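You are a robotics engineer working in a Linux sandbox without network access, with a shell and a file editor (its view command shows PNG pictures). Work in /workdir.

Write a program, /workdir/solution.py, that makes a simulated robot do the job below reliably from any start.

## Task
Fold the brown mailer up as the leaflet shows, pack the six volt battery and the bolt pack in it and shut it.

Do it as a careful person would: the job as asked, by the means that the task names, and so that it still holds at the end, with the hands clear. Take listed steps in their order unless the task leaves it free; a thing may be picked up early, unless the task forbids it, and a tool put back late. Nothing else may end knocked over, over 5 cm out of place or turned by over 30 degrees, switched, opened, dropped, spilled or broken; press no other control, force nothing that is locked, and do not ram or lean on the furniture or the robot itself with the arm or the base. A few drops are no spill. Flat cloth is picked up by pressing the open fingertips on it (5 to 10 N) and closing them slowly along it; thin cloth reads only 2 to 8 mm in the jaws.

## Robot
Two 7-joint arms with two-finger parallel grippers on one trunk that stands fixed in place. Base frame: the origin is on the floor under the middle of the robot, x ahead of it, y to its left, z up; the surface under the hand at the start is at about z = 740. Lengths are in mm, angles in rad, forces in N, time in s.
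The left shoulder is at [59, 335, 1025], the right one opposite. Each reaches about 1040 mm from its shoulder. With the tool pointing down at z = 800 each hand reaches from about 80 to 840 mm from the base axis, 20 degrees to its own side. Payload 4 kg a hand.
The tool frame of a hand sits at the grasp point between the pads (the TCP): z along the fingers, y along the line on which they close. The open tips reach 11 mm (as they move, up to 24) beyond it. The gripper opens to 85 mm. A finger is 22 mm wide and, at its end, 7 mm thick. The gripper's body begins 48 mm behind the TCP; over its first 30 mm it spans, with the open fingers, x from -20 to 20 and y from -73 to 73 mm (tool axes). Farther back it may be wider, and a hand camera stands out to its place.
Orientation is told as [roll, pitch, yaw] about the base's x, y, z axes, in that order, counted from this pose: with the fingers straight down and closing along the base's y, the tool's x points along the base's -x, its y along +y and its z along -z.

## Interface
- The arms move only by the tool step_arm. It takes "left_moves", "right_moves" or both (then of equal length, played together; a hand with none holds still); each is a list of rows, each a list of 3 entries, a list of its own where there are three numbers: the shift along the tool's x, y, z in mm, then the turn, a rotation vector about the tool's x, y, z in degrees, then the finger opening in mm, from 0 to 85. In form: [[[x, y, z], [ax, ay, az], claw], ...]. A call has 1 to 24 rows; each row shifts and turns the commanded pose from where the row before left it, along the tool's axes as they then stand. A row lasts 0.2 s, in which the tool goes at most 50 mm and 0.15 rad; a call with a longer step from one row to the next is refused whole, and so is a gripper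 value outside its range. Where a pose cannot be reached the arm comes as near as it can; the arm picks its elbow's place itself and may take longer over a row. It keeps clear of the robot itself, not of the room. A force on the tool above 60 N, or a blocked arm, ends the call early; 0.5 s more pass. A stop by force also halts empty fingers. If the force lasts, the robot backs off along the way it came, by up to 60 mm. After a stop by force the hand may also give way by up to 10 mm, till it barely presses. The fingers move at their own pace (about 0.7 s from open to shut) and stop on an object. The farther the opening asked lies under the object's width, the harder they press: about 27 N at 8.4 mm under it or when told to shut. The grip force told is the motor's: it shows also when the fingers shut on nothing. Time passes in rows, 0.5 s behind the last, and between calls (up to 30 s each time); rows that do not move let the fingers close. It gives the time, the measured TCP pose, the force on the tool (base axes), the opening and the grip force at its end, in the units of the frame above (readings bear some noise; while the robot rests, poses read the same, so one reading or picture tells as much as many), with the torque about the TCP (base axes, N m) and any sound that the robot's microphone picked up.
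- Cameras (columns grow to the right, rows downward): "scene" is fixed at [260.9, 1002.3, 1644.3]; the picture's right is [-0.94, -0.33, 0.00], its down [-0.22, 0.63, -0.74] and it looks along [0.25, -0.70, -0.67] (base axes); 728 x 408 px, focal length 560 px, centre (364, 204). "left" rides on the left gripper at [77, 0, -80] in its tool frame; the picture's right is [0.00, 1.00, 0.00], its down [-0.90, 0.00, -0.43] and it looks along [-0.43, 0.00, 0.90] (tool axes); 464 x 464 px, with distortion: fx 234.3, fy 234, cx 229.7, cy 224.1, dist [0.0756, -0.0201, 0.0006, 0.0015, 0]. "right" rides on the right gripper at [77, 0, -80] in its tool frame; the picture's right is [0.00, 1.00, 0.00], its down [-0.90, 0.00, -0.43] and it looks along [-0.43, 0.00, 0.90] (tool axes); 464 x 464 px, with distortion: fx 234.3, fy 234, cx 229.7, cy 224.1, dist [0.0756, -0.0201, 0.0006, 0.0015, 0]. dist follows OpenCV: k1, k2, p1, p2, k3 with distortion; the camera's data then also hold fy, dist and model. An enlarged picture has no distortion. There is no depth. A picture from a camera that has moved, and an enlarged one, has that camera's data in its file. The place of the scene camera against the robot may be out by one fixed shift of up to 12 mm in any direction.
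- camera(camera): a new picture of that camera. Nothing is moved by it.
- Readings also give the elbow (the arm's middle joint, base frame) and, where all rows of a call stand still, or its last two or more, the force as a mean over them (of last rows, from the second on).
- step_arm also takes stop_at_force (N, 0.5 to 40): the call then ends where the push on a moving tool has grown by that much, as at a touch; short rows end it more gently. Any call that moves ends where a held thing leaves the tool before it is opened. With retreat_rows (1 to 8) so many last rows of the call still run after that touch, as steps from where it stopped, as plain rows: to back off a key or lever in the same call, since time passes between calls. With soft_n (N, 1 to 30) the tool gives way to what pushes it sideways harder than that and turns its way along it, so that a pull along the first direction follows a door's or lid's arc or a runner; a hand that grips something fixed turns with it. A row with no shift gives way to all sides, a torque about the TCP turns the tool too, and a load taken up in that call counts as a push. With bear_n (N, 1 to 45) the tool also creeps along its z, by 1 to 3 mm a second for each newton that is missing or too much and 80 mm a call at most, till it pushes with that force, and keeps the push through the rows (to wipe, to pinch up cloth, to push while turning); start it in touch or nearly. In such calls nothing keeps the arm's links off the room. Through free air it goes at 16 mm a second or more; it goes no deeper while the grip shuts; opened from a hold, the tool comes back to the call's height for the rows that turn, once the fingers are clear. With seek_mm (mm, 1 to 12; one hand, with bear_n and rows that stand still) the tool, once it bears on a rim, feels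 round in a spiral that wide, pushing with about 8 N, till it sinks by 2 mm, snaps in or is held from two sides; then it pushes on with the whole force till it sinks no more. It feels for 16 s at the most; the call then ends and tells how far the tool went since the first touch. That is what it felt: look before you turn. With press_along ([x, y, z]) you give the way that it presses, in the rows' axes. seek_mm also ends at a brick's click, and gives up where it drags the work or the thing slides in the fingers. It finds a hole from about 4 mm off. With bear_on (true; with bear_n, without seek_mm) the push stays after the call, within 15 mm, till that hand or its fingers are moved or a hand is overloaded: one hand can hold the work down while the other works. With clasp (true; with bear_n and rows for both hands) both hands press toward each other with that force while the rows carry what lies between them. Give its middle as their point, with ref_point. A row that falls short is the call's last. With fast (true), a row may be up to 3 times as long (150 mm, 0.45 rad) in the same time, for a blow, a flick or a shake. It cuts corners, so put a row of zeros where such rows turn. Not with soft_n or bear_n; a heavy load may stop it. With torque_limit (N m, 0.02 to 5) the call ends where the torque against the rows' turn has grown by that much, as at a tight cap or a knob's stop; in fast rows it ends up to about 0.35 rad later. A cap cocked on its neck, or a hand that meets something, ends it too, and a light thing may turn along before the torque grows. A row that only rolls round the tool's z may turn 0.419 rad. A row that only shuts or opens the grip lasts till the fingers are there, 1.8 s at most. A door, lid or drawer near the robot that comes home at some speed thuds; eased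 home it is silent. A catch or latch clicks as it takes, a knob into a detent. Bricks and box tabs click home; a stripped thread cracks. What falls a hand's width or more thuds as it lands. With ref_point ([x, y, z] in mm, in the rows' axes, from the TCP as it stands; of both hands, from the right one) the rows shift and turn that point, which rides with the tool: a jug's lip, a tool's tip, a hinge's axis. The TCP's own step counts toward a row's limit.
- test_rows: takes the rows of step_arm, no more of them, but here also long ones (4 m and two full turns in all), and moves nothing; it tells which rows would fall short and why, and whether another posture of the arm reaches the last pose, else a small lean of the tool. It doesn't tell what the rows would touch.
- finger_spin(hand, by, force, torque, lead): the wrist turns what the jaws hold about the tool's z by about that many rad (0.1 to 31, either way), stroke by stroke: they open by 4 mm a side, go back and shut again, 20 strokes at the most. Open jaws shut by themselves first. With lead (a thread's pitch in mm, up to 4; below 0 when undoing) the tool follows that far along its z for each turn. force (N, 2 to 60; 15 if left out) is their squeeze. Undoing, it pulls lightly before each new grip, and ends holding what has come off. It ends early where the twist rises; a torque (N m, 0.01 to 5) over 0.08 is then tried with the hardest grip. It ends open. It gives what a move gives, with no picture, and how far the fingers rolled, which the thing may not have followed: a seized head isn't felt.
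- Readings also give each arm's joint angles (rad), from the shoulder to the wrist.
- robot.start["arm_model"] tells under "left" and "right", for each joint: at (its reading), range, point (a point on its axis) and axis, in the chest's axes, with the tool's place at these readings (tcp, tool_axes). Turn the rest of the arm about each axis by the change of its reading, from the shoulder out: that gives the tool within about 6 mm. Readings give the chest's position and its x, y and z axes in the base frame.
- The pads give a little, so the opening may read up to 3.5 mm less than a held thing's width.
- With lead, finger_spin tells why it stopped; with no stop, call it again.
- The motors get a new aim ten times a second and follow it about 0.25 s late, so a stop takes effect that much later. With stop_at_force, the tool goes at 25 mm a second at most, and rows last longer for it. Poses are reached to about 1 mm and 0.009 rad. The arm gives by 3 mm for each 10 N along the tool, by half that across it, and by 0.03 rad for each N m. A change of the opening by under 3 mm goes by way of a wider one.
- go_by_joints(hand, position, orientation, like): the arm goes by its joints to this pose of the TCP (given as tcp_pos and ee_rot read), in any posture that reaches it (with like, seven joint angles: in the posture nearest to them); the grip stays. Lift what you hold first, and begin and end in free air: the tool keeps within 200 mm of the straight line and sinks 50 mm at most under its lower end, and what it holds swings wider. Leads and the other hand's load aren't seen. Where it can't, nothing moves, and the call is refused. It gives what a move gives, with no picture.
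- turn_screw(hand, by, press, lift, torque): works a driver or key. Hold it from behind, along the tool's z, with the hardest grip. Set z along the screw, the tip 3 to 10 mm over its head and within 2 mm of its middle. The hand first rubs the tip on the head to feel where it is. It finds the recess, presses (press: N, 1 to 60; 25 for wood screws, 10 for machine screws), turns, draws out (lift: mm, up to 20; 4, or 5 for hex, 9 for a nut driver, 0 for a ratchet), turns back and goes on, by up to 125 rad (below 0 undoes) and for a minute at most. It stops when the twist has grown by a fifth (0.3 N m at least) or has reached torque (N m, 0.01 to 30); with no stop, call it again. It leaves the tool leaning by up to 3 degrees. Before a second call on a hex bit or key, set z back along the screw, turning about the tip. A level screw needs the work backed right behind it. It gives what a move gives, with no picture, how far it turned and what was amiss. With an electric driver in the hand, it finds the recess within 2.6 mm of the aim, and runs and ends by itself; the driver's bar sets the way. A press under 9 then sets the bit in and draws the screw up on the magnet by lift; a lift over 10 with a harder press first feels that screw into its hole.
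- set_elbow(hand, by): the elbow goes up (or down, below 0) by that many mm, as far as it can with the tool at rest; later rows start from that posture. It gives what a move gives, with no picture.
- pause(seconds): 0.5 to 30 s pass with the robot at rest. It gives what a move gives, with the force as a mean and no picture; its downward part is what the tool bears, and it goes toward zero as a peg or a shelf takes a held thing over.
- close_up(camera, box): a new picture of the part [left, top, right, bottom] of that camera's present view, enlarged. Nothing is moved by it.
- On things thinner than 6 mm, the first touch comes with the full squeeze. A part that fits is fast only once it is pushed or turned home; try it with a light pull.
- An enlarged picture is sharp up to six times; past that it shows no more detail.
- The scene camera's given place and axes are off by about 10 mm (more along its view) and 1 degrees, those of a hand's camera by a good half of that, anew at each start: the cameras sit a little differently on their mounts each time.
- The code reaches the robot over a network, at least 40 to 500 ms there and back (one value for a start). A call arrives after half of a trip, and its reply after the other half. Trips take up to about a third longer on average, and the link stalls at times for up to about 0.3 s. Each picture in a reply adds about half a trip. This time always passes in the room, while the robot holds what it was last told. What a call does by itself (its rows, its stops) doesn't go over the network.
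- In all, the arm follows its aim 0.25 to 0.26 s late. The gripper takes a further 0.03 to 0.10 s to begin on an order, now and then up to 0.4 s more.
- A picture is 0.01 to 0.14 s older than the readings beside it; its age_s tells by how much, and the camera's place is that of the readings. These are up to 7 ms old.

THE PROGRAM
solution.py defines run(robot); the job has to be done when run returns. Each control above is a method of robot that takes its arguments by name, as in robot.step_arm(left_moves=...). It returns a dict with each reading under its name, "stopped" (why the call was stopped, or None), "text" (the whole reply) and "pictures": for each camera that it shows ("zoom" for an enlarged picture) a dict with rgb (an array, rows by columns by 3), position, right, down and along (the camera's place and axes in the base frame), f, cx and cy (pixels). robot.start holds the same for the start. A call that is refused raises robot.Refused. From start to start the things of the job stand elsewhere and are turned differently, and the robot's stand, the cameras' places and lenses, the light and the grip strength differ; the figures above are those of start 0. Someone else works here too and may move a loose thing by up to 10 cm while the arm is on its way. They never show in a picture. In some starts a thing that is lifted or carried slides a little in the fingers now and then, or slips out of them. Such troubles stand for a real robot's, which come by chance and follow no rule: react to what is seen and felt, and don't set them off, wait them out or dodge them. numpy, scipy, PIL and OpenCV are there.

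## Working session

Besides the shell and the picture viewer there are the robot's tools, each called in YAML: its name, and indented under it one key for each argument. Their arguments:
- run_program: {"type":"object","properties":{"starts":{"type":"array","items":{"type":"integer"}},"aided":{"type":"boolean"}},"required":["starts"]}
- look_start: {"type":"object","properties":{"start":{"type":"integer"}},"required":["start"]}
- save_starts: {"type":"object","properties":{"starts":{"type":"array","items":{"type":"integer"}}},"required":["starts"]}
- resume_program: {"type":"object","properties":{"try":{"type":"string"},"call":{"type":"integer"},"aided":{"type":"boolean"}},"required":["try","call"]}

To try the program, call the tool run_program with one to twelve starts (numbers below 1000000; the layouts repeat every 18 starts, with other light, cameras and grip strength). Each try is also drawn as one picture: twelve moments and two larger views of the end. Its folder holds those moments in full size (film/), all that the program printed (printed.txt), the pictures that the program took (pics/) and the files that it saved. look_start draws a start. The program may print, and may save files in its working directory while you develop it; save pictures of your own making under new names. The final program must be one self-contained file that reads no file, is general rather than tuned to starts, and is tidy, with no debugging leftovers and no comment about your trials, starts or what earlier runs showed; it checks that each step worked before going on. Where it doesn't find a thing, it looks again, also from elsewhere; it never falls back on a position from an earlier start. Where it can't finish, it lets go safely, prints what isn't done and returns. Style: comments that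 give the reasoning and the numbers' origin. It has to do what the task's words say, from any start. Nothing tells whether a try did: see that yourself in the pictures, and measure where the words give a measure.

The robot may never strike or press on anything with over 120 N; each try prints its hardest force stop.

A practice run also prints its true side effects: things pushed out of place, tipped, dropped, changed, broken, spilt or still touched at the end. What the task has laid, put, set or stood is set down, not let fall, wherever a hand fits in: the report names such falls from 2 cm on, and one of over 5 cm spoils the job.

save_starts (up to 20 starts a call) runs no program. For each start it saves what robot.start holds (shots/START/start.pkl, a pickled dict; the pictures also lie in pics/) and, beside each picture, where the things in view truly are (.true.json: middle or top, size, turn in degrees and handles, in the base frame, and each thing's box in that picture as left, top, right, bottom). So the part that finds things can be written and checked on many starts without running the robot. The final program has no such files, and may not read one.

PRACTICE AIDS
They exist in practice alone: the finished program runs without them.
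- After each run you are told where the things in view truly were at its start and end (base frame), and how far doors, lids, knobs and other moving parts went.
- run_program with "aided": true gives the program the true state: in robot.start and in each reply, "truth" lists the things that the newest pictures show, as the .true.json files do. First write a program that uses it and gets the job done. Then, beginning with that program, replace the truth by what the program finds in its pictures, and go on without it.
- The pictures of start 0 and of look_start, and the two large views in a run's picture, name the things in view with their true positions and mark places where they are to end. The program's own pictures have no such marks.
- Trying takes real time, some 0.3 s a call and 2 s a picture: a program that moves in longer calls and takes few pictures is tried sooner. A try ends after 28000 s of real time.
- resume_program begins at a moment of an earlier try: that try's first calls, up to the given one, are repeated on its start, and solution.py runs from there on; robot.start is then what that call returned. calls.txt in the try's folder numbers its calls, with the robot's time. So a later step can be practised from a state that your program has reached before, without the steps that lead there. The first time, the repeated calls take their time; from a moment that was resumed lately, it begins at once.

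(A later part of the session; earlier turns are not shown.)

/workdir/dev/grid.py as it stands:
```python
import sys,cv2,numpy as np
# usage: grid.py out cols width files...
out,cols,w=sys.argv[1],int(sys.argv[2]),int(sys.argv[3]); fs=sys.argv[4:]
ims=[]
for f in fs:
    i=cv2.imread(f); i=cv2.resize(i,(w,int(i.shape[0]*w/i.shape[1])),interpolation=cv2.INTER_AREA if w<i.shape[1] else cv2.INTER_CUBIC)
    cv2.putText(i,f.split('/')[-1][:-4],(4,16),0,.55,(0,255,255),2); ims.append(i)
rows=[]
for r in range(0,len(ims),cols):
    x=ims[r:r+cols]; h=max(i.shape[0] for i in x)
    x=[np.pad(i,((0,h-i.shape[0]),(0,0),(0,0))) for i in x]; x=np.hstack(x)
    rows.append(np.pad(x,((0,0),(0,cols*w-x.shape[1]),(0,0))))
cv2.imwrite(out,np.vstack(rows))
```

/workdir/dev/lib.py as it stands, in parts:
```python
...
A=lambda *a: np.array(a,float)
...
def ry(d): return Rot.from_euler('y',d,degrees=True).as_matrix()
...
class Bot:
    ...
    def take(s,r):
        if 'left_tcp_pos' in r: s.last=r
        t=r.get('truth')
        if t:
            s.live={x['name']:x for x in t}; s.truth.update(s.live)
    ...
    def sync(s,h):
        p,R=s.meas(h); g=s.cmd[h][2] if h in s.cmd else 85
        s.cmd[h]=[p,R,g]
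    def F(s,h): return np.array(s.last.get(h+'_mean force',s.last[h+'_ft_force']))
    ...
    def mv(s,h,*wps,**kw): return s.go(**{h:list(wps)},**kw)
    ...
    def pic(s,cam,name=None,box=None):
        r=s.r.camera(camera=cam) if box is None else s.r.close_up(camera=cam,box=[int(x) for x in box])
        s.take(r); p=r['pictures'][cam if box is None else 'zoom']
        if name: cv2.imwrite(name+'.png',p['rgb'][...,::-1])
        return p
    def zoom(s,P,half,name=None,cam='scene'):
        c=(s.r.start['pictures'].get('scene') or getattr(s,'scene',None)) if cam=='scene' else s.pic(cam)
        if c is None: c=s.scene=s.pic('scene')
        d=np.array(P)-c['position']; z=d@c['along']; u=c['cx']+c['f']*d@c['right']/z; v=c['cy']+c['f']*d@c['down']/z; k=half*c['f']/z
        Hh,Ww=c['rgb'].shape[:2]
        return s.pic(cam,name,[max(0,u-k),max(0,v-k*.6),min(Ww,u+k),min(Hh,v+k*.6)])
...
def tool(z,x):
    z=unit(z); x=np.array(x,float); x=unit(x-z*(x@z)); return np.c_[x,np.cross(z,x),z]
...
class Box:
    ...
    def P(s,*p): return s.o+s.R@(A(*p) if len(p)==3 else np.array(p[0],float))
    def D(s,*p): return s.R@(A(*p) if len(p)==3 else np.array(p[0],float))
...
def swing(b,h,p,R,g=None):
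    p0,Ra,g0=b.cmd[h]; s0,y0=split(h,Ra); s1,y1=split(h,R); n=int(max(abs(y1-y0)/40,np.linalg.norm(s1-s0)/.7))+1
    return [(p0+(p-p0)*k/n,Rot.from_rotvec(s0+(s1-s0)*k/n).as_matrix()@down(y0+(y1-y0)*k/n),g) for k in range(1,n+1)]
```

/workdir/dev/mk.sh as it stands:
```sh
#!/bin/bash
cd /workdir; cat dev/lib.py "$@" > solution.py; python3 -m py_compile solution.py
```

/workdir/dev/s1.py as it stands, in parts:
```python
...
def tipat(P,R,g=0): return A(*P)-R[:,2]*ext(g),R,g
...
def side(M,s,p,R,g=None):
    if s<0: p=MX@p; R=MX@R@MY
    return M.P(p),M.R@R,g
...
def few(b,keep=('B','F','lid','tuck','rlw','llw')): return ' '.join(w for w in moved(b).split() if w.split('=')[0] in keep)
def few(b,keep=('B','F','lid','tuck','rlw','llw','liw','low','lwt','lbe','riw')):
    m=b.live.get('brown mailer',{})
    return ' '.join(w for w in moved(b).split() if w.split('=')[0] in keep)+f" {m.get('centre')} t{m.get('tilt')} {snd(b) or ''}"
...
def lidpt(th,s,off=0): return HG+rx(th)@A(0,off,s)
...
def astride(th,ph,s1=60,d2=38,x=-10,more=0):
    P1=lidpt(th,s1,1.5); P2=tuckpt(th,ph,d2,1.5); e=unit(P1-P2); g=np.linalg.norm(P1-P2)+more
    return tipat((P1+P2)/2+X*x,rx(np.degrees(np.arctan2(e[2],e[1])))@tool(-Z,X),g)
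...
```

resume_program:
  try: "030_start14"
  call: 197
  aided: true

```text
start 14: the program ran to its end; ended at 496 s after 70 calls; force stops 0; side effects: none; picture: runs/031_start14/film.png
truly, at the start (base frame, mm): brown mailer middle [422.0, 74.0, 741.0], turned -173.0 degrees; six volt battery middle [314.0, 368.0, 752.0], turned 53.0 degrees; brown mailer inside top [422.0, 70.0, 743.0], turned -173.0 degrees; bolt pack middle [382.0, -329.0, 749.0], turned -57.0 degrees; brown mailer left lid wing middle [549.0, -86.0, 741.0], turned to 0.0 degrees (shut 90.0, open 0.0); brown mailer left front ear middle [525.0, 174.0, 741.0], turned to -0.0 degrees (shut 90.0, open 0.0); brown mailer lid middle [443.0, -99.0, 741.0], turned to -0.0 degrees (shut 90.0, open 0.0); brown mailer tuck flap middle [452.0, -181.0, 741.0], turned to -0.0 degrees (shut 90.0, open 0.0); brown mailer front wall middle [411.0, 161.0, 741.0], turned to 0.0 degrees (shut 90.0, open 0.0); brown mailer left back ear middle [545.0, 2.0, 741.0], turned to 0.0 degrees (shut 90.0, open 0.0); brown mailer back wall middle [432.0, -13.0, 741.0], turned to -0.0 degrees (shut 90.0, open 0.0); brown mailer left outer wall middle [548.0, 89.0, 741.0], turned to -0.0 degrees (shut 90.0, open 0.0); brown mailer left wall top middle [585.0, 94.0, 741.0], turned to 0.0 degrees (shut 90.0, open 0.0); brown mailer right lid wing middle [336.0, -112.0, 741.0], turned to 0.0 degrees (shut 90.0, open 0.0); brown mailer left inner wall middle [622.0, 98.0, 741.0], turned to 0.0 degrees (shut 90.0, open 0.0); brown mailer right front ear middle [298.0, 147.0, 741.0], turned to -0.0 degrees (shut 90.0, open 0.0)
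truly, at the end (base frame, mm): brown mailer middle [489.0, -5.0, 741.0], turned -90.0 degrees; six volt battery middle [489.0, 23.0, 755.0], turned 1.0 degrees; brown mailer inside top [493.0, -5.0, 743.0], turned -90.0 degrees; bolt pack middle [492.0, -47.0, 752.0], turned 2.0 degrees; brown mailer right wall top middle [488.0, -95.0, 810.0], turned to 90.0 degrees (shut 90.0, open 0.0); brown mailer right lid wing middle [484.0, -86.0, 819.0], turned to 91.6 degrees (shut 90.0, open 0.0); brown mailer right outer wall middle [488.0, -98.0, 776.0], turned to 89.6 degrees (shut 90.0, open 0.0); brown mailer right inner wall middle [488.0, -91.0, 776.0], turned to 89.4 degrees (shut 90.0, open 0.0); brown mailer right back ear middle [518.0, -95.0, 774.0], turned to 89.5 degrees (shut 90.0, open 0.0); brown mailer left lid wing middle [485.0, 75.0, 819.0], turned to 95.6 degrees (shut 90.0, open 0.0); brown mailer left wall top middle [489.0, 86.0, 810.0], turned to 83.7 degrees (shut 90.0, open 0.0); brown mailer tuck flap middle [425.0, -4.0, 870.0], turned to 33.6 degrees (shut 90.0, open 0.0); brown mailer lid middle [499.0, -5.0, 840.0], turned to 53.9 degrees (shut 90.0, open 0.0); brown mailer left outer wall middle [489.0, 89.0, 776.0], turned to 89.6 degrees (shut 90.0, open 0.0); brown mailer left front ear middle [456.0, 86.0, 777.0], turned to 89.4 degrees (shut 90.0, open 0.0); brown mailer left inner wall middle [489.0, 82.0, 777.0], turned to 95.7 degrees (shut 90.0, open 0.0)
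truly, parts that move: brown mailer left lid wing turns from 90 (shut) to 0 (open) degrees: 0 at the start, 0 to 164.8 on the way, 95.6 at the end; brown mailer left front ear turns from 90 (shut) to 0 (open) degrees: -0 at the start, -0 to 89.9 on the way, 89.4 at the end; brown mailer lid turns from 90 (shut) to 0 (open) degrees: -0 at the start, -3.8 to 86.8 on the way, 53.9 at the end; brown mailer tuck flap turns from 90 (shut) to 0 (open) degrees: -0 at the start, -0 to 94.7 on the way, 33.6 at the end; brown mailer front wall turns from 90 (shut) to 0 (open) degrees: 0 at the start, 0 to 89.3 on the way, 83.7 at the end; brown mailer left back ear turns from 90 (shut) to 0 (open) degrees: 0 at the start, 0 to 0 on the way, 0 at the end; brown mailer back wall turns from 90 (shut) to 0 (open) degrees: -0 at the start, -0 to 91.1 on the way, 91.1 at the end; brown mailer left outer wall turns from 90 (shut) to 0 (open) degrees: -0 at the start, -0 to 90.3 on the way, 89.6 at the end
=96 lid=-2 riw=89 rlw=92 [479.0, -3.0, 741.0] y-91.0 t0  [0.  1.  0.1]
30 B=91 F=85 liw=96 llw=96 lid=-2 riw=89 rlw=92 [479.0, -3.0, 741.0] y-90.0 t0  [-1.4 -0.1  1.6]
60 B=90 F=85 liw=96 llw=96 riw=89 rlw=92 [479.0, -3.0, 741.0] y-90.0 t0  [-2.4  1.6  4.9]
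90 B=90 F=85 liw=96 llw=96 riw=89 rlw=92 [479.0, -3.0, 741.0] y-90.0 t0  [-0.9  1.9  4.3]
103 B=84 F=85 liw=96 llw=96 lid=13 riw=89 rlw=92 [481.0, -3.0, 741.0] y-90.0 t0  [-8.  -1.   6.6]
15 B=84 F=84 liw=96 llw=96 lid=27 riw=89 rlw=92 tuck=95 [487.0, -2.0, 744.0] y-88.0 t2  [-0.9  0.1 -0.7]
30 B=84 F=84 liw=96 llw=96 lid=39 riw=89 rlw=92 tuck=95 [487.0, -3.0, 746.0] y-88.0 t4  [-0.2  0.8  0.1]
42 B=85 F=84 liw=96 llw=96 lid=50 riw=89 rlw=92 tuck=95 [487.0, -3.0, 747.0] y-88.0 t5  [0.6 1.  0.9]
50 B=85 F=84 liw=96 llw=96 lid=59 riw=89 rlw=92 tuck=94 [486.0, -4.0, 748.0] y-89.0 t5  [0.3 1.3 0.7]
B=86 F=84 liw=96 llw=96 lid=58 riw=89 rlw=92 tuck=94 [485.0, -4.0, 748.0] y-88.0 t4  [2.4 0.2 0.9]
free B=86 F=84 liw=96 llw=96 lid=57 riw=89 rlw=92 tuck=81 [484.0, -2.0, 741.0] y-88.0 t0  [-0.9 -0.7  1.8]
50 110 B=86 F=84 liw=96 llw=96 lid=58 riw=89 rlw=92 tuck=88 [484.0, -2.0, 741.0] y-88.0 t0  [-3.3  0.4  1.7] 51.3
50 115 B=86 F=84 liw=96 llw=96 lid=58 riw=89 rlw=92 tuck=90 [486.0, -2.0, 741.0] y-88.0 t0  [-2.6 -0.2  2.2] 48.6
55 115 B=86 F=84 liw=96 llw=96 lid=64 riw=89 rlw=92 tuck=86 [489.0, -2.0, 741.0] y-89.0 t0  [-0.3 -0.2  1.4] 48.1
STOP stopped in row 1 (left hand): the held thing left the tool; the commanded pose is now the 
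60 115 B=86 F=84 liw=96 llw=96 lid=70 riw=89 rlw=92 tuck=80 [492.0, -3.0, 741.0] y-89.0 t0  [-2.1  1.2  1.9] 47.5
65 113 B=86 F=84 liw=96 llw=96 lid=74 riw=89 rlw=92 tuck=75 [495.0, -3.0, 741.0] y-90.0 t0  [0.  0.3 1.1] 49.4
66 B=88 F=84 liw=96 llw=96 lid=71 riw=89 rlw=92 tuck=55 [493.0, -3.0, 741.0] y-90.0 t0  [1.  1.4 0.6]
75 B=91 F=84 liw=96 llw=96 lid=75 riw=89 rlw=92 tuck=55 [490.0, -5.0, 741.0] y-91.0 t0  [1.4 0.4 1.9]
84 B=91 F=84 liw=96 llw=96 lid=83 riw=89 rlw=92 tuck=47 [489.0, -5.0, 741.0] y-90.0 t0  [ 2.1 -0.7  3.1]
90 B=91 F=84 liw=96 llw=96 lid=85 riw=89 rlw=92 tuck=31 [489.0, -5.0, 741.0] y-90.0 t0  [ 2.  -0.7  9.1]
B=91 F=84 liw=96 llw=96 lid=86 riw=89 rlw=92 tuck=25 [489.0, -5.0, 741.0] y-90.0 t0  [ 2.4 -0.3 10.3]
B=91 F=84 liw=96 llw=96 lid=78 riw=89 rlw=92 tuck=33 [489.0, -5.0, 741.0] y-90.0 t0 
B=91 F=84 liw=96 llw=96 lid=54 riw=89 rlw=92 tuck=34 [489.0, -5.0, 741.0] y-90.0 t0 
B=91 F=84 liw=96 llw=96 lid=54 riw=89 rlw=92 tuck=34 [489.0, -5.0, 741.0] y-90.0 t0
```

```bash
cd /workdir; head -20 runs/031_start14/printed.txt | cut -c1-150; grep -n -v step_arm runs/031_start14/calls.txt | tail -12 | tr '\n' ';'
cat > dev/r.py <<'E'
def run(robot):
    b=Bot(robot); b.cmd['right'][2]=14; b.cmd['left'][2]=56; b.pic('scene'); M=Box(b); print(few(b),M); h='right'; o='left'; S=lambda q: side(M,1,*q)
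    R=ry(55)@V
    b.mv(h,(b.cmd[h][0]+M.D(70,0,40),None,0)); b.mv(h,*swing(b,h,*S(tipat((170,90,110),R))),S(tipat((0,90,35),R)),S(tipat((0,70,35),R)))
    b.mv(h,S(tipat((0,67,35),R))); b.pic('scene'); print(few(b),b.F(h),b.F(o))
    for th,ph in ((50,103),(50,110),(50,116),(55,116),(60,116),(65,114),(70,110)):
        b.mv(o,S(astride(th,ph))); print(th,ph,few(b),b.F(o),b.F(h),b.last[o+'_finger_gap'])
    b.zoom(M.P(0,0,70),160,'z1')
    for th,s1 in ((70,70),(77,78),(84,80),(90,80)):
        R=tool(-Z,X); b.mv(o,S(tipat(lidpt(th,s1,1.5)+A(-10,-35,0),R,70)),v=15); print(th,few(b),b.F(o))
    b.mv(o,(None,),hold=5,bear_n=12); print(few(b),b.F(o)); b.mv(h,(b.cmd[h][0]+M.D(0,15,0),),(b.cmd[h][0]+M.D(200,15,100),))
    b.sync(o); b.mv(o,(b.cmd[o][0]+Z*20,),v=5); print(few(b)); b.mv(o,(b.cmd[o][0]+Z*100,),side(M,-1,A(250,0,260),R)); b.pic('scene'); print(few(b)); b.take(b.r.pause(seconds=10)); print(few(b)); b.zoom(M.P(0,0,70),160,'z2')
E
dev/mk.sh dev/s1.py dev/r.py
```

```text
B=86 F=89 liw=95 riw=88 [477.0, 2.0, 741.0] y-90.0 t0 
B=91 F=89 liw=95 llw=15 lid=8 riw=89 [476.0, -1.0, 741.0] y-89.0 t0  [ 2.5  0.5 -0.1]
B=91 F=89 liw=95 llw=113 lid=3 riw=89 [476.0, -1.0, 742.0] y-90.0 t0  [-0.2  3.9 -0.8]
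B=91 F=89 liw=95 llw=165 lid=-4 riw=89 [478.0, -2.0, 741.0] y-90.0 t0  [-1.   1.3 -0.6]
B=91 F=89 liw=95 llw=164 lid=-4 riw=89 [478.0, -2.0, 741.0] y-90.0 t0 
B=91 F=89 liw=95? llw=96 riw=89 [478.0, -2.0, 741.0] y-90.0 t0  M(478.2,-1.7,-90.4)
B=91 F=85 liw=96 llw=96 riw=89 rlw=17 [476.0, -3.0, 742.0] y-92.0 t0  [0.8 0.1 0. ]
B=91 F=85 liw=96 llw=96 riw=89 rlw=108 [477.0, -3.0, 742.0] y-91.0 t0  [ 0.2 -2.7 -0.5]
B=91 F=85 liw=96 llw=96 lid=-4 riw=89 rlw=158 [478.0, -3.0, 741.0] y-91.0 t0  [-1.3 -0.5  0.5]
B=91 F=85 liw=96 llw=96 lid=-4 riw=89 rlw=157 [479.0, -3.0, 741.0] y-90.0 t0 
B=91 F=85 liw=96 llw=96 riw=89 rlw=92 [479.0, -3.0, 741.0] y-90.0 t0  M(478.8,-2.6,-90.4)
21
B=91 F=85 liw=96 llw=96 lid=-2 riw=89 rlw=92 [479.0, -3.0, 741.0] y-91.0 t0  [0.  1.  0.1]
30 B=91 F=85 liw=96 llw=96 lid=-2 riw=89 rlw=92 [479.0, -3.0, 741.0] y-90.0 t0  [-1.4 -0.1  1.6]
60 B=90 F=85 liw=96 llw=96 riw=89 rlw=92 [479.0, -3.0, 741.0] y-90.0 t0  [-2.4  1.6  4.9]
90 B=90 F=85 liw=96 llw=96 riw=89 rlw=92 [479.0, -3.0, 741.0] y-90.0 t0  [-0.9  1.9  4.3]
103 B=84 F=85 liw=96 llw=96 lid=13 riw=89 rlw=92 [481.0, -3.0, 741.0] y-90.0 t0  [-8.  -1.   6.6]
15 B=84 F=84 liw=96 llw=96 lid=27 riw=89 rlw=92 tuck=95 [487.0, -2.0, 744.0] y-88.0 t2  [-0.9  0.1 -0.7]
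30 B=84 F=84 liw=96 llw=96 lid=39 riw=89 rlw=92 tuck=95 [487.0, -3.0, 746.0] y-88.0 t4  [-0.2  0.8  0.1]
42 B=85 F=84 liw=96 llw=96 lid=50 riw=89 rlw=92 tuck=95 [487.0, -3.0, 747.0] y-88.0 t5  [0.6 1.  0.9]
220:220 410.7 s pause;222:222 412.4 s camera;224:224 414.3 s camera;229:229 426.5 s camera;237:237 440.0 s camera;242:242 445.2 s close_up;247:247 452.8 s camera;254:254 459.4 s camera;261:261 477.2 s pause;265:265 485.1 s camera;266:266 495.8 s pause;267:267 495.9 s close_up;
```

resume_program:
  try: "031_start14"
  call: 247
  aided: true

```text
start 14: the program ran to its end; ended at 500 s after 27 calls; force stops 0; side effects: none; picture: runs/032_start14/film.png
truly, at the start (base frame, mm): brown mailer middle [422.0, 74.0, 741.0], turned -173.0 degrees; six volt battery middle [314.0, 368.0, 752.0], turned 53.0 degrees; brown mailer inside top [422.0, 70.0, 743.0], turned -173.0 degrees; bolt pack middle [382.0, -329.0, 749.0], turned -57.0 degrees; brown mailer left lid wing middle [549.0, -86.0, 741.0], turned to 0.0 degrees (shut 90.0, open 0.0); brown mailer left front ear middle [525.0, 174.0, 741.0], turned to -0.0 degrees (shut 90.0, open 0.0); brown mailer lid middle [443.0, -99.0, 741.0], turned to -0.0 degrees (shut 90.0, open 0.0); brown mailer tuck flap middle [452.0, -181.0, 741.0], turned to -0.0 degrees (shut 90.0, open 0.0); brown mailer front wall middle [411.0, 161.0, 741.0], turned to 0.0 degrees (shut 90.0, open 0.0); brown mailer left back ear middle [545.0, 2.0, 741.0], turned to 0.0 degrees (shut 90.0, open 0.0); brown mailer back wall middle [432.0, -13.0, 741.0], turned to -0.0 degrees (shut 90.0, open 0.0); brown mailer left outer wall middle [548.0, 89.0, 741.0], turned to -0.0 degrees (shut 90.0, open 0.0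); brown mailer left wall top middle [585.0, 94.0, 741.0], turned to 0.0 degrees (shut 90.0, open 0.0); brown mailer right lid wing middle [336.0, -112.0, 741.0], turned to 0.0 degrees (shut 90.0, open 0.0); brown mailer left inner wall middle [622.0, 98.0, 741.0], turned to 0.0 degrees (shut 90.0, open 0.0); brown mailer right front ear middle [298.0, 147.0, 741.0], turned to -0.0 degrees (shut 90.0, open 0.0)
truly, at the end (base frame, mm): brown mailer middle [464.0, -5.0, 741.0], turned -90.0 degrees; six volt battery middle [463.0, 22.0, 755.0], turned 0.0 degrees; brown mailer right wall top middle [464.0, -95.0, 810.0], turned to 89.5 degrees (shut 90.0, open 0.0); brown mailer right outer wall middle [464.0, -98.0, 776.0], turned to 89.6 degrees (shut 90.0, open 0.0); brown mailer right lid wing middle [467.0, -86.0, 782.0], turned to 92.3 degrees (shut 90.0, open 0.0); brown mailer right inner wall middle [464.0, -91.0, 776.0], turned to 89.9 degrees (shut 90.0, open 0.0); brown mailer right front ear middle [430.0, -95.0, 777.0], turned to 89.6 degrees (shut 90.0, open 0.0); brown mailer left wall top middle [464.0, 86.0, 810.0], turned to 83.7 degrees (shut 90.0, open 0.0); brown mailer back wall middle [518.0, -5.0, 776.0], turned to 89.8 degrees (shut 90.0, open 0.0); brown mailer lid middle [466.0, -5.0, 807.0], turned to 92.7 degrees (shut 90.0, open 0.0); brown mailer left outer wall middle [464.0, 89.0, 776.0], turned to 89.6 degrees (shut 90.0, open 0.0); brown mailer left lid wing middle [467.0, 76.0, 782.0], turned to 92.2 degrees (shut 90.0, open 0.0); brown mailer left inner wall middle [464.0, 82.0, 777.0], turned to 95.6 degrees (shut 90.0, open 0.0); brown mailer left front ear middle [430.0, 86.0, 777.0], turned to 89.4 degrees (shut 90.0, open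 0.0); brown mailer tuck flap middle [413.0, -5.0, 774.0], turned to 86.7 degrees (shut 90.0, open 0.0); brown mailer front wall middle [406.0, -5.0, 775.0], turned to 83.6 degrees (shut 90.0, open 0.0)
truly, parts that move: brown mailer left lid wing turns from 90 (shut) to 0 (open) degrees: 0 at the start, 0 to 164.8 on the way, 92.2 at the end; brown mailer left front ear turns from 90 (shut) to 0 (open) degrees: -0 at the start, -0 to 89.4 on the way, 89.4 at the end; brown mailer lid turns from 90 (shut) to 0 (open) degrees: -0 at the start, -3.8 to 92.9 on the way, 92.7 at the end; brown mailer tuck flap turns from 90 (shut) to 0 (open) degrees: -0 at the start, -0 to 117.4 on the way, 86.7 at the end; brown mailer front wall turns from 90 (shut) to 0 (open) degrees: 0 at the start, 0 to 89.3 on the way, 83.6 at the end; brown mailer left back ear turns from 90 (shut) to 0 (open) degrees: 0 at the start, 0 to 0 on the way, 0 at the end; brown mailer back wall turns from 90 (shut) to 0 (open) degrees: -0 at the start, -0 to 91.1 on the way, 89.8 at the end; brown mailer left outer wall turns from 90 (shut) to 0 (open) degrees: -0 at the start, -0 to 90.3 on the way, 89.6 at the end
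B=86 F=84 liw=96 llw=96 lid=58 rlw=92 tuck=77 [486.0, -4.0, 741.0] y-87.0 t0  M(486.0,-4.2,-87.3)
B=87 F=84 liw=96 llw=96 lid=55 rlw=92 tuck=84 [482.0, -3.0, 741.0] y-91.0 t0  [3.1 0.  1.9] [-2.7  0.2  1.4]
50 103 B=87 F=84 liw=96 llw=96 lid=54 rlw=92 tuck=99 [482.0, -3.0, 741.0] y-91.0 t0  [-2.8  2.2  1.6] [ 3.1 -0.7  2.2] 55.5
STOP stopped in row 1 (left hand): the held thing left the tool; the commanded pose is now the 
50 110 B=88 F=84 liw=96 llw=92 lid=53 rlw=92 tuck=110 [481.0, -4.0, 741.0] y-91.0 t0  [-3.4  1.1  3.2] [ 1.1 -0.9  0.6] 50.9
50 116 B=88 F=84 liw=96 llw=92 lid=53 rlw=92 tuck=116 [481.0, -4.0, 741.0] y-91.0 t0  [-3.   1.5  1.4] [ 1.2 -0.7 -0.4] 47.1
55 116 B=88 F=84 liw=96 llw=92 lid=57 rlw=92 tuck=116 [481.0, -4.0, 741.0] y-91.0 t0  [-3.4 -0.2  1.2] [ 2.9  0.5 -0.7] 47.1
60 116 B=88 F=84 liw=96 llw=92 lid=60 rlw=92 tuck=117 [482.0, -4.0, 741.0] y-91.0 t0  [-1.8 -0.7  1.6] [2.6 0.  0.5] 47.1
65 114 B=88 F=84 liw=96 llw=92 lid=63 rlw=92 tuck=116 [482.0, -4.0, 741.0] y-91.0 t0  [1.5 1.1 2.7] [ 0.6 -0.1  0.6] 49.8
70 110 B=88 F=84 liw=96 llw=92 lid=68 rlw=92 tuck=113 [482.0, -4.0, 741.0] y-91.0 t0  [0.6 0.  2.5] [-0.2  0.1 -1.2] 52.3
70 B=89 F=84 liw=96 llw=92 lid=62 riw=90 rlw=92 tuck=98 [470.0, -4.0, 741.0] y-90.0 t0  [ 1.4 -0.2  4.6]
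77 B=89 F=84 liw=96 llw=92 lid=70 riw=90 rlw=92 tuck=98 [464.0, -5.0, 741.0] y-90.0 t0  [1.6 0.7 2.9]
84 B=90 F=84 liw=96 llw=92 lid=81 riw=90 rlw=92 tuck=95 [464.0, -5.0, 741.0] y-90.0 t0  [2.3 0.7 1. ]
90 B=90 F=84 liw=96 llw=92 lid=88 riw=90 rlw=92 tuck=90 [464.0, -5.0, 741.0] y-90.0 t0  [-0.5  1.   4.7]
B=90 F=84 liw=96 llw=92 lid=93 riw=90 rlw=92 tuck=86 [464.0, -5.0, 741.0] y-90.0 t0  [1.1 1.9 7.3]
B=90 F=84 liw=96 llw=92 lid=93 riw=90 rlw=92 tuck=87 [464.0, -5.0, 741.0] y-90.0 t0 
B=90 F=84 liw=96 llw=92 lid=93 riw=90 rlw=92 tuck=87 [464.0, -5.0, 741.0] y-90.0 t0 
B=90 F=84 liw=96 llw=92 lid=93 riw=90 rlw=92 tuck=87 [464.0, -5.0, 741.0] y-90.0 t0
```

```bash
cd /workdir; python3 dev/grid.py tmp/a.png 2 560 runs/032_start14/z1.png runs/032_start14/z2.png
```

```text
(no output)
```

View /workdir/tmp/a.png

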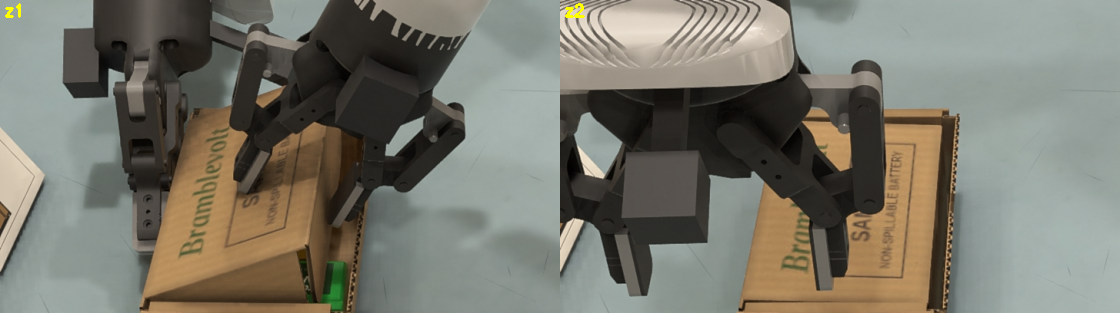

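```bash
cd /workdir; cat dev/rect.py | head -30; python3 - <<'E'
import json,pickle,numpy as np
for k in range(18):
    T={}
    for c in('scene','left','right'):
        d=json.load(open(f'shots/{k}/pics/000_{c}.true.json')); d=d if isinstance(d,list) else d['things']
        for t in d: T[t['name']]=t
    s=pickle.load(open(f'shots/{k}/start.pkl','rb')); m=T['brown mailer']
    f=lambda n:(T[n]['centre'][:2],T[n]['yaw'],T[n]['size']) if n in T else None
    print(k,m['centre'],m['yaw'],m['size'],f('six volt battery'),f('bolt pack'),[n for n in T if not n.startswith(('brown','six','bolt'))],np.round(s['left_tcp_pos']),np.round(s['pictures']['scene']['position']))
print({k:(v if k!='rgb' else v.shape) for k,v in s['pictures']['left'].items()}); print([k for k in s])
E
```

```text
import cv2,json,numpy as np
d='runs/003_start6/pics/'
def proj(c,P):
    q=(P-np.array(c['position'])); X=q@np.array(c['right']);Y=q@np.array(c['down']);Z=q@np.array(c['along']); x,y=X/Z,Y/Z
    return c['cx']+c['f']*x,c['cy']+c['f']*y
S=3;xs=np.arange(-260,260,1/S);ys=np.arange(300,-140,-1/S);X,Y=np.meshgrid(xs,ys)
a=np.radians(-91.1);P=np.dstack([406+X*np.cos(a)-Y*np.sin(a),18.4+X*np.sin(a)+Y*np.cos(a),X*0+743])
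out=np.zeros(X.shape+(3,),np.uint8)
for n in ('008','007','006','004'):
    c=json.load(open(d+n+'_zoom.json'));im=cv2.imread(d+n+'_zoom.png');u,v=proj(c,P)
    w=cv2.remap(im,u.astype('f4'),v.astype('f4'),cv2.INTER_CUBIC);m=(u>1)&(v>1)&(u<im.shape[1]-2)&(v<im.shape[0]-2);out[m]=w[m]
cv2.imwrite('tmp/rect.png',out)
for x in range(-240,241,20): cv2.line(out,((x+260)*S,0),((x+260)*S,8),(0,0,255),1);cv2.putText(out,str(x),((x+260)*S-14,22),0,.4,(0,0,255),1)
for y in range(-120,300,20): cv2.line(out,(0,(300-y)*S),(8,(300-y)*S),(0,0,255),1);cv2.putText(out,str(y),(10,(300-y)*S+4),0,.4,(0,0,255),1)
cv2.imwrite('tmp/a.png',out)
0 [580.0, 47.0, 741.0] 32.0 [186.0, 108.0, 3.0] ([547.0, 415.0], 8.0, [97.0, 50.0, 24.0]) ([638.0, -213.0], -1.0, [66.0, 40.0, 18.0]) [] [ 482.  250. 1037.] [ 261. 1002. 1644.]
1 [454.0, -105.0, 741.0] -161.0 [186.0, 108.0, 3.0] ([381.0, 178.0], 3.0, [97.0, 50.0, 24.0]) ([555.0, -489.0], 43.0, [66.0, 40.0, 18.0]) [] [ 542.   45. 1070.] [ -156. -1021.  2170.]
2 [553.0, -25.0, 741.0] -150.0 [186.0, 108.0, 3.0] ([577.0, 260.0], 119.0, [97.0, 50.0, 24.0]) ([510.0, -361.0], -67.0, [66.0, 40.0, 18.0]) [] [ 436.  146. 1061.] [ 280.  608. 1414.]
3 [446.0, 52.0, 741.0] -104.0 [186.0, 108.0, 3.0] ([625.0, 312.0], 91.0, [97.0, 50.0, 24.0]) ([345.0, -230.0], 114.0, [66.0, 40.0, 18.0]) [] [551. 272. 978.] [  56.  432. 1588.]
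4 [511.0, -87.0, 741.0] 104.0 [186.0, 108.0, 3.0] ([596.0, 203.0], 3.0, [97.0, 50.0, 24.0]) ([591.0, -408.0], 173.0, [66.0, 40.0, 18.0]) [] [ 447.  106. 1071.] [ 204.  580. 1306.]
5 [347.0, 9.0, 741.0] -78.0 [186.0, 108.0, 3.0] ([414.0, 269.0], -146.0, [97.0, 50.0, 24.0]) ([533.0, -317.0], 25.0, [66.0, 40.0, 18.0]) ['leaflet'] [502. 209. 973.] [  72. -460. 1547.]
6 [406.0, 18.0, 741.0] -91.0 [186.0, 108.0, 3.0] ([580.0, 339.0], -140.0, [97.0, 50.0, 24.0]) ([452.0, -278.0], -20.0, [66.0, 40.0, 18.0]) [] [560. 283. 980.] [ 204.  716. 1304.]
7 [475.0, 137.0, 741.0] 49.0 [186.0, 108.0, 3.0] ([343.0, 402.0], -35.0, [97.0, 50.0, 24.0]) ([468.0, -246.0], 30.0, [66.0, 40.0, 18.0]) [] [ 463.  284. 1038.] [ 124. -603. 1450.]
8 [535.0, -88.0, 741.0] 94.0 [186.0, 108.0, 3.0] ([382.0, 199.0], 78.0, [97.0, 50.0, 24.0]) ([440.0, -371.0], 16.0, [66.0, 40.0, 18.0]) ['leaflet'] [532. 110. 982.] [-134.  310. 1405.]
9 [463.0, -55.0, 741.0] -84.0 [186.0, 108.0, 3.0] ([521.0, 342.0], 170.0, [97.0, 50.0, 24.0]) ([652.0, -258.0], 25.0, [66.0, 40.0, 18.0]) [] [518. 164. 996.] [  33. -374. 1472.]
10 [431.0, 26.0, 741.0] -78.0 [186.0, 108.0, 3.0] ([589.0, 290.0], -129.0, [97.0, 50.0, 24.0]) ([550.0, -287.0], 13.0, [66.0, 40.0, 18.0]) [] [497. 219. 986.] [ 381. -961. 1565.]
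11 [444.0, -45.0, 741.0] -127.0 [186.0, 108.0, 3.0] ([568.0, 390.0], -52.0, [97.0, 50.0, 24.0]) ([381.0, -338.0], -175.0, [66.0, 40.0, 18.0]) [] [509. 190. 980.] [  75.  -80. 1748.]
12 [428.0, 70.0, 741.0] -70.0 [186.0, 108.0, 3.0] ([514.0, 437.0], -26.0, [97.0, 50.0, 24.0]) ([583.0, -198.0], 75.0, [66.0, 40.0, 18.0]) [] [ 489.  366. 1072.] [ 213. 1056. 1646.]
13 [509.0, -38.0, 741.0] -27.0 [186.0, 108.0, 3.0] ([420.0, 260.0], 86.0, [97.0, 50.0, 24.0]) ([681.0, -382.0], 10.0, [66.0, 40.0, 18.0]) [] [ 449.   99. 1080.] [ 424.  640. 1467.]
14 [422.0, 74.0, 741.0] -173.0 [186.0, 108.0, 3.0] ([314.0, 368.0], 53.0, [97.0, 50.0, 24.0]) ([382.0, -329.0], -57.0, [66.0, 40.0, 18.0]) [] [ 489.  236. 1002.] [ 336.  754. 1457.]
15 [485.0, 98.0, 741.0] -164.0 [186.0, 108.0, 3.0] ([531.0, 325.0], 2.0, [97.0, 50.0, 24.0]) ([579.0, -325.0], -10.0, [66.0, 40.0, 18.0]) [] [ 486.  242. 1017.] [ 477. -713. 1379.]
16 [631.0, -3.0, 741.0] 59.0 [186.0, 108.0, 3.0] ([450.0, 389.0], -122.0, [97.0, 50.0, 24.0]) ([654.0, -236.0], 133.0, [66.0, 40.0, 18.0]) [] [ 473.  268. 1000.] [ 304. -572. 1470.]
17 [527.0, -59.0, 741.0] -117.0 [186.0, 108.0, 3.0] ([675.0, 338.0], -2.0, [97.0, 50.0, 24.0]) ([579.0, -372.0], 127.0, [66.0, 40.0, 18.0]) [] [ 329.  551. 1080.] [ 109.  464. 1694.]
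{'position': array([ 252. ,  550.8, 1160.4]), 'right': array([-3.0e-04,  1.0e+00, -1.1e-03]), 'down': array([9.031e-01, 7.000e-04, 4.294e-01]), 'along': array([ 4.294e-01, -8.000e-04, -9.031e-01]), 'f': 234.3, 'cx': 229.7, 'cy': 224.1, 'fy': 234.0, 'dist': array([ 0.0756, -0.0201,  0.0006,  0.0015,  0.    ]), 'model': 'radial', 'age_s': 0.043, 'rgb': (464, 464, 3)}
['stopped', 'text', 'time', 'left_tcp_pos', 'left_ee_rot', 'left_ft_force', 'left_moment', 'left_finger_gap', 'left_grip_force', 'left_joint angles', 'left_elbow', 'right_tcp_pos', 'right_ee_rot', 'right_ft_force', 'right_moment', 'right_finger_gap', 'right_grip_force', 'right_joint angles', 'right_elbow', 'chest position', 'chest axes', 'pictures', 'arm_model']
```

```bash
mkdir -p /workdir/src; cd /workdir; cat > src/a_geo.py <<'E'
import cv2
import numpy as np
from scipy.optimize import least_squares
from scipy.spatial import cKDTree
from scipy.spatial.transform import Rotation

# ----------------------------------------------------------------------------
# Geometry. Lengths are in mm, angles in degrees. A pose is (point, axes, opening).
# ----------------------------------------------------------------------------

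TABLE = 740.0
X, Y, Z = np.eye(3)
DOWN = np.diag([-1.0, 1.0, -1.0])       # tool axes at roll = pitch = yaw = 0
LEFT, RIGHT = -1, 1                     # a hand is named by the sign of its side
NAME = {LEFT: "left", RIGHT: "right"}


class Failed(Exception):
    """A step did not work and its retries are used up."""


def vec(*a):
    return np.array(a, float)


def unit(v):
    return np.asarray(v, float) / np.linalg.norm(v)


def rot(axis, deg):
    return Rotation.from_rotvec(unit(axis) * np.radians(deg)).as_matrix()


def sin(deg):
    return np.sin(np.radians(deg))


def cos(deg):
    return np.cos(np.radians(deg))


def wrap(deg, period=360):
    return (deg + period / 2) % period - period / 2


def axes(along, camera):
    """Tool axes with the fingers pointing along one way and the camera toward another."""
    z = unit(along)
    x = unit(camera - z * (camera @ z))
    return np.column_stack([x, np.cross(z, x), z])


def reach(opening):
    """How far the tips stand beyond the TCP: 24 shut, 11 open, on the arc of a 57.5 link."""
    return np.sqrt(57.5 ** 2 - (opening / 2 - 5.5) ** 2) - 33.2


def tip_at(point, R, opening=0):
    """The pose that puts the middle between the fingertips at a point."""
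    return np.asarray(point, float) - R[:, 2] * reach(opening), R, opening


def corner_on(point, normal, R):
    """The pose whose shut tip (22 by 15) touches a plane at a point, pushing along normal."""
    lead = 11 * abs(R[:, 0] @ normal) + 7.5 * abs(R[:, 1] @ normal)
    return tip_at(point - normal * lead, R)


def shifted(pose, by, opening=None):
    return pose[0] + by, pose[1], pose[2] if opening is None else opening


def backed(pose, by, opening=None):
    """The pose drawn back along its own fingers."""
    return shifted(pose, -by * pose[1][:, 2], opening)


def turned(pose, centre, axis, deg):
    Q = rot(axis, deg)
    return centre + Q @ (pose[0] - centre), Q @ pose[1], pose[2]


class Frame:
    """Where a thing lies on the table: x, y and its turn."""

    def __init__(self, x, y, yaw):
        self.xyt = vec(x, y, yaw)
        self.origin, self.yaw, self.R = vec(x, y, TABLE), yaw, rot(Z, yaw)

    def point(self, p):
        return self.origin + np.asarray(p, float) @ self.R.T

    def local(self, p):
        return (p - self.origin) @ self.R

    def pose(self, pose, side=1):
        """A pose of this frame in the base frame; side -1 mirrors it in x first."""
        mirror = vec(side, 1, 1)
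        R = mirror[:, None] * pose[1] * vec(1, side, 1)
        return self.point(mirror * pose[0]), self.R @ R, pose[2]
E
cat > src/b_arms.py <<'E'


# ----------------------------------------------------------------------------
# The arms
# ----------------------------------------------------------------------------

class Arms:
    """Plays paths of base-frame poses as rows of step_arm and keeps the readings."""

    def __init__(self, robot):
        self.robot, self.reply, self.clicks = robot, robot.start, 0
        self.aim = {h: self.measured(h) for h in NAME}

    def read(self, hand, what):
        return np.array(self.reply[f"{NAME[hand]}_{what}"], float)

    def measured(self, hand):
        R = Rotation.from_euler("xyz", self.read(hand, "ee_rot")).as_matrix() @ DOWN
        return self.read(hand, "tcp_pos"), R, float(np.clip(self.gap(hand), 0, 85))

    def gap(self, hand):
        return float(self.read(hand, "finger_gap"))

    def force(self, hand):
        steady = f"{NAME[hand]}_mean force" in self.reply
        return self.read(hand, "mean force" if steady else "ft_force")

    def tip(self, hand):
        p, R, gap = self.measured(hand)
        return p + R[:, 2] * reach(gap)

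    def settle(self, hand):
        """Counts the next rows from where the hand really is."""
        self.aim[hand] = self.measured(hand)[:2] + (self.aim[hand][2],)

    def hear(self, reply):
        self.reply = reply
        for line in reply["text"].splitlines():
            if line.startswith("heard"):
                self.clicks += line.count("click")
        return reply

    def pause(self, seconds):
        self.hear(self.robot.pause(seconds=seconds))

    @staticmethod
    def between(a, b, n):
        turn = Rotation.from_matrix(a[1].T @ b[1]).as_rotvec()
        return [(a[0] + (b[0] - a[0]) * t, a[1] @ Rotation.from_rotvec(turn * t).as_matrix(), b[2])
                for t in np.arange(1, n + 1) / n]

    @staticmethod
    def row_count(a, b, step):
        # A row may go 50 mm and 8.6 degrees.
        turn = np.degrees(Rotation.from_matrix(a[1].T @ b[1]).magnitude())
        return int(max(1, np.ceil(np.linalg.norm(b[0] - a[0]) / step), np.ceil(turn / 8)))

    def move(self, ways, step=45, still=0, **options):
        """Takes each hand through its list of poses, leg by leg together.

        Returns why the robot stopped early, or None."""
        paths = {h: [self.aim[h]] for h in ways}
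        for leg in range(max(map(len, ways.values()))):
            goals = {h: way[min(leg, len(way) - 1)] for h, way in ways.items()}
            n = max(self.row_count(paths[h][-1], goals[h], step) for h in ways)
            for h in ways:
                paths[h] += self.between(paths[h][-1], goals[h], n)
        paths = {h: path[1:] + path[-1:] * still for h, path in paths.items()}
        for first in range(0, max(map(len, paths.values())), 24):
            rows = {f"{NAME[h]}_moves": [self.row(h, pose) for pose in path[first:first + 24]]
                    for h, path in paths.items()}
            why = self.hear(self.robot.step_arm(**rows, **options))["stopped"]
            if not why:
                continue
            for h in ways:
                self.settle(h)
            if "held thing left" not in why:
                return why
            # Card sliding off a fingertip also ends a call this way, so the path goes on;
            # a carried thing is checked by the opening and the camera afterwards.
            row = first + int(why.split()[3]) - 1
            return self.move({h: path[row:] for h, path in paths.items()}, step, **options)
        for h in ways:
            # Bearing leaves the robot's aim deeper than the hand; unloaded, the two agree.
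            if np.linalg.norm(self.force(h)) < 2.5 and not options:
                self.settle(h)
        return None

    def row(self, hand, pose):
        p, R, _ = self.aim[hand]
        self.aim[hand] = pose
        turn = Rotation.from_matrix(R.T @ pose[1]).as_rotvec(degrees=True)
        return [((pose[0] - p) @ R).tolist(), turn.tolist(), float(pose[2])]

    def go(self, hand, *way, **options):
        return self.move({hand: list(way)}, **options)

    def grip(self, hand, opening):
        self.go(hand, shifted(self.aim[hand], 0, opening))
        return self.gap(hand)

    def bear(self, hand, newtons, rows=4, stay=True):
        """Presses straight down; with stay, the push is kept while the other hand works."""
        down = (-Z @ self.aim[hand][1]).tolist()
        self.go(hand, self.aim[hand], still=rows, bear_n=newtons, bear_on=stay, press_along=down)
        self.settle(hand)

    def swing(self, hand, pose):
        """A way to a pose that turns the wrist round the side where it has room.

        Pointing down, the left hand turns from -35 to 325 degrees and the right one
        the opposite way, so the lean and the turn are blended separately."""
        def split(R):
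            axis = np.cross(-Z, R[:, 2])
            size = np.linalg.norm(axis)
            lean = axis * np.arctan2(size, -R[2, 2]) / max(size, 1e-9)
            flat = Rotation.from_rotvec(-lean).as_matrix() @ R @ DOWN
            yaw = -hand * np.degrees(np.arctan2(flat[1, 0], flat[0, 0]))
            return np.append(lean, -hand * np.radians((yaw + 35) % 360 - 35))

        p = self.aim[hand][0]
        a, b = split(self.aim[hand][1]), split(pose[1])
        n = int(np.linalg.norm(b - a) / np.radians(23)) + 1
        way = []
        for t in np.arange(1, n + 1) / n:
            c = a + (b - a) * t
            R = Rotation.from_rotvec(c[:3]).as_matrix() @ rot(Z, np.degrees(c[3])) @ DOWN
            way.append((p + (pose[0] - p) * t, R, pose[2]))
        return way

    def travel(self, poses):
        """Goes through free air to a pose for each hand named."""
        return self.move({h: self.swing(h, pose) for h, pose in poses.items()})
E
cat > tmp/r.py <<'E'
def run(robot):
    import os,pickle
    print(os.getcwd(),os.path.exists('/workdir/dev/lib.py'))
    a=Arms(robot); P=[]
    a.travel({h:(vec(450,-260*h,1120),DOWN,85) for h in NAME})
    P+=[(NAME[h],robot.camera(camera=NAME[h])['pictures'][NAME[h]]) for h in NAME]
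    P+=[('scene',robot.camera(camera='scene')['pictures']['scene'])]
    a.travel({h:(vec(470,-170*h,1050),rot(Z,180)@DOWN,85) for h in NAME})
    print([ (a.measured(h)[0].tolist(),a.read(h,'ee_rot').tolist()) for h in NAME])
    P+=[(NAME[h],robot.camera(camera=NAME[h])['pictures'][NAME[h]]) for h in NAME]
    z=robot.close_up(camera='left',box=[100,50,332,282])['pictures']['zoom']; print(z['rgb'].shape,z['f'])
    pickle.dump((robot.start['pictures'],P),open('views.pkl','wb'))
E
cat src/a_geo.py src/b_arms.py tmp/r.py > solution.py; python3 -c "
from solution import *
print([reach(g) for g in (0,3,10,50,85)])"
```

```text
[np.float64(24.036352085016738), np.float64(24.160700832538645), np.float64(24.297826045860198), np.float64(20.892513345194082), np.float64(10.814202253363625)]
```

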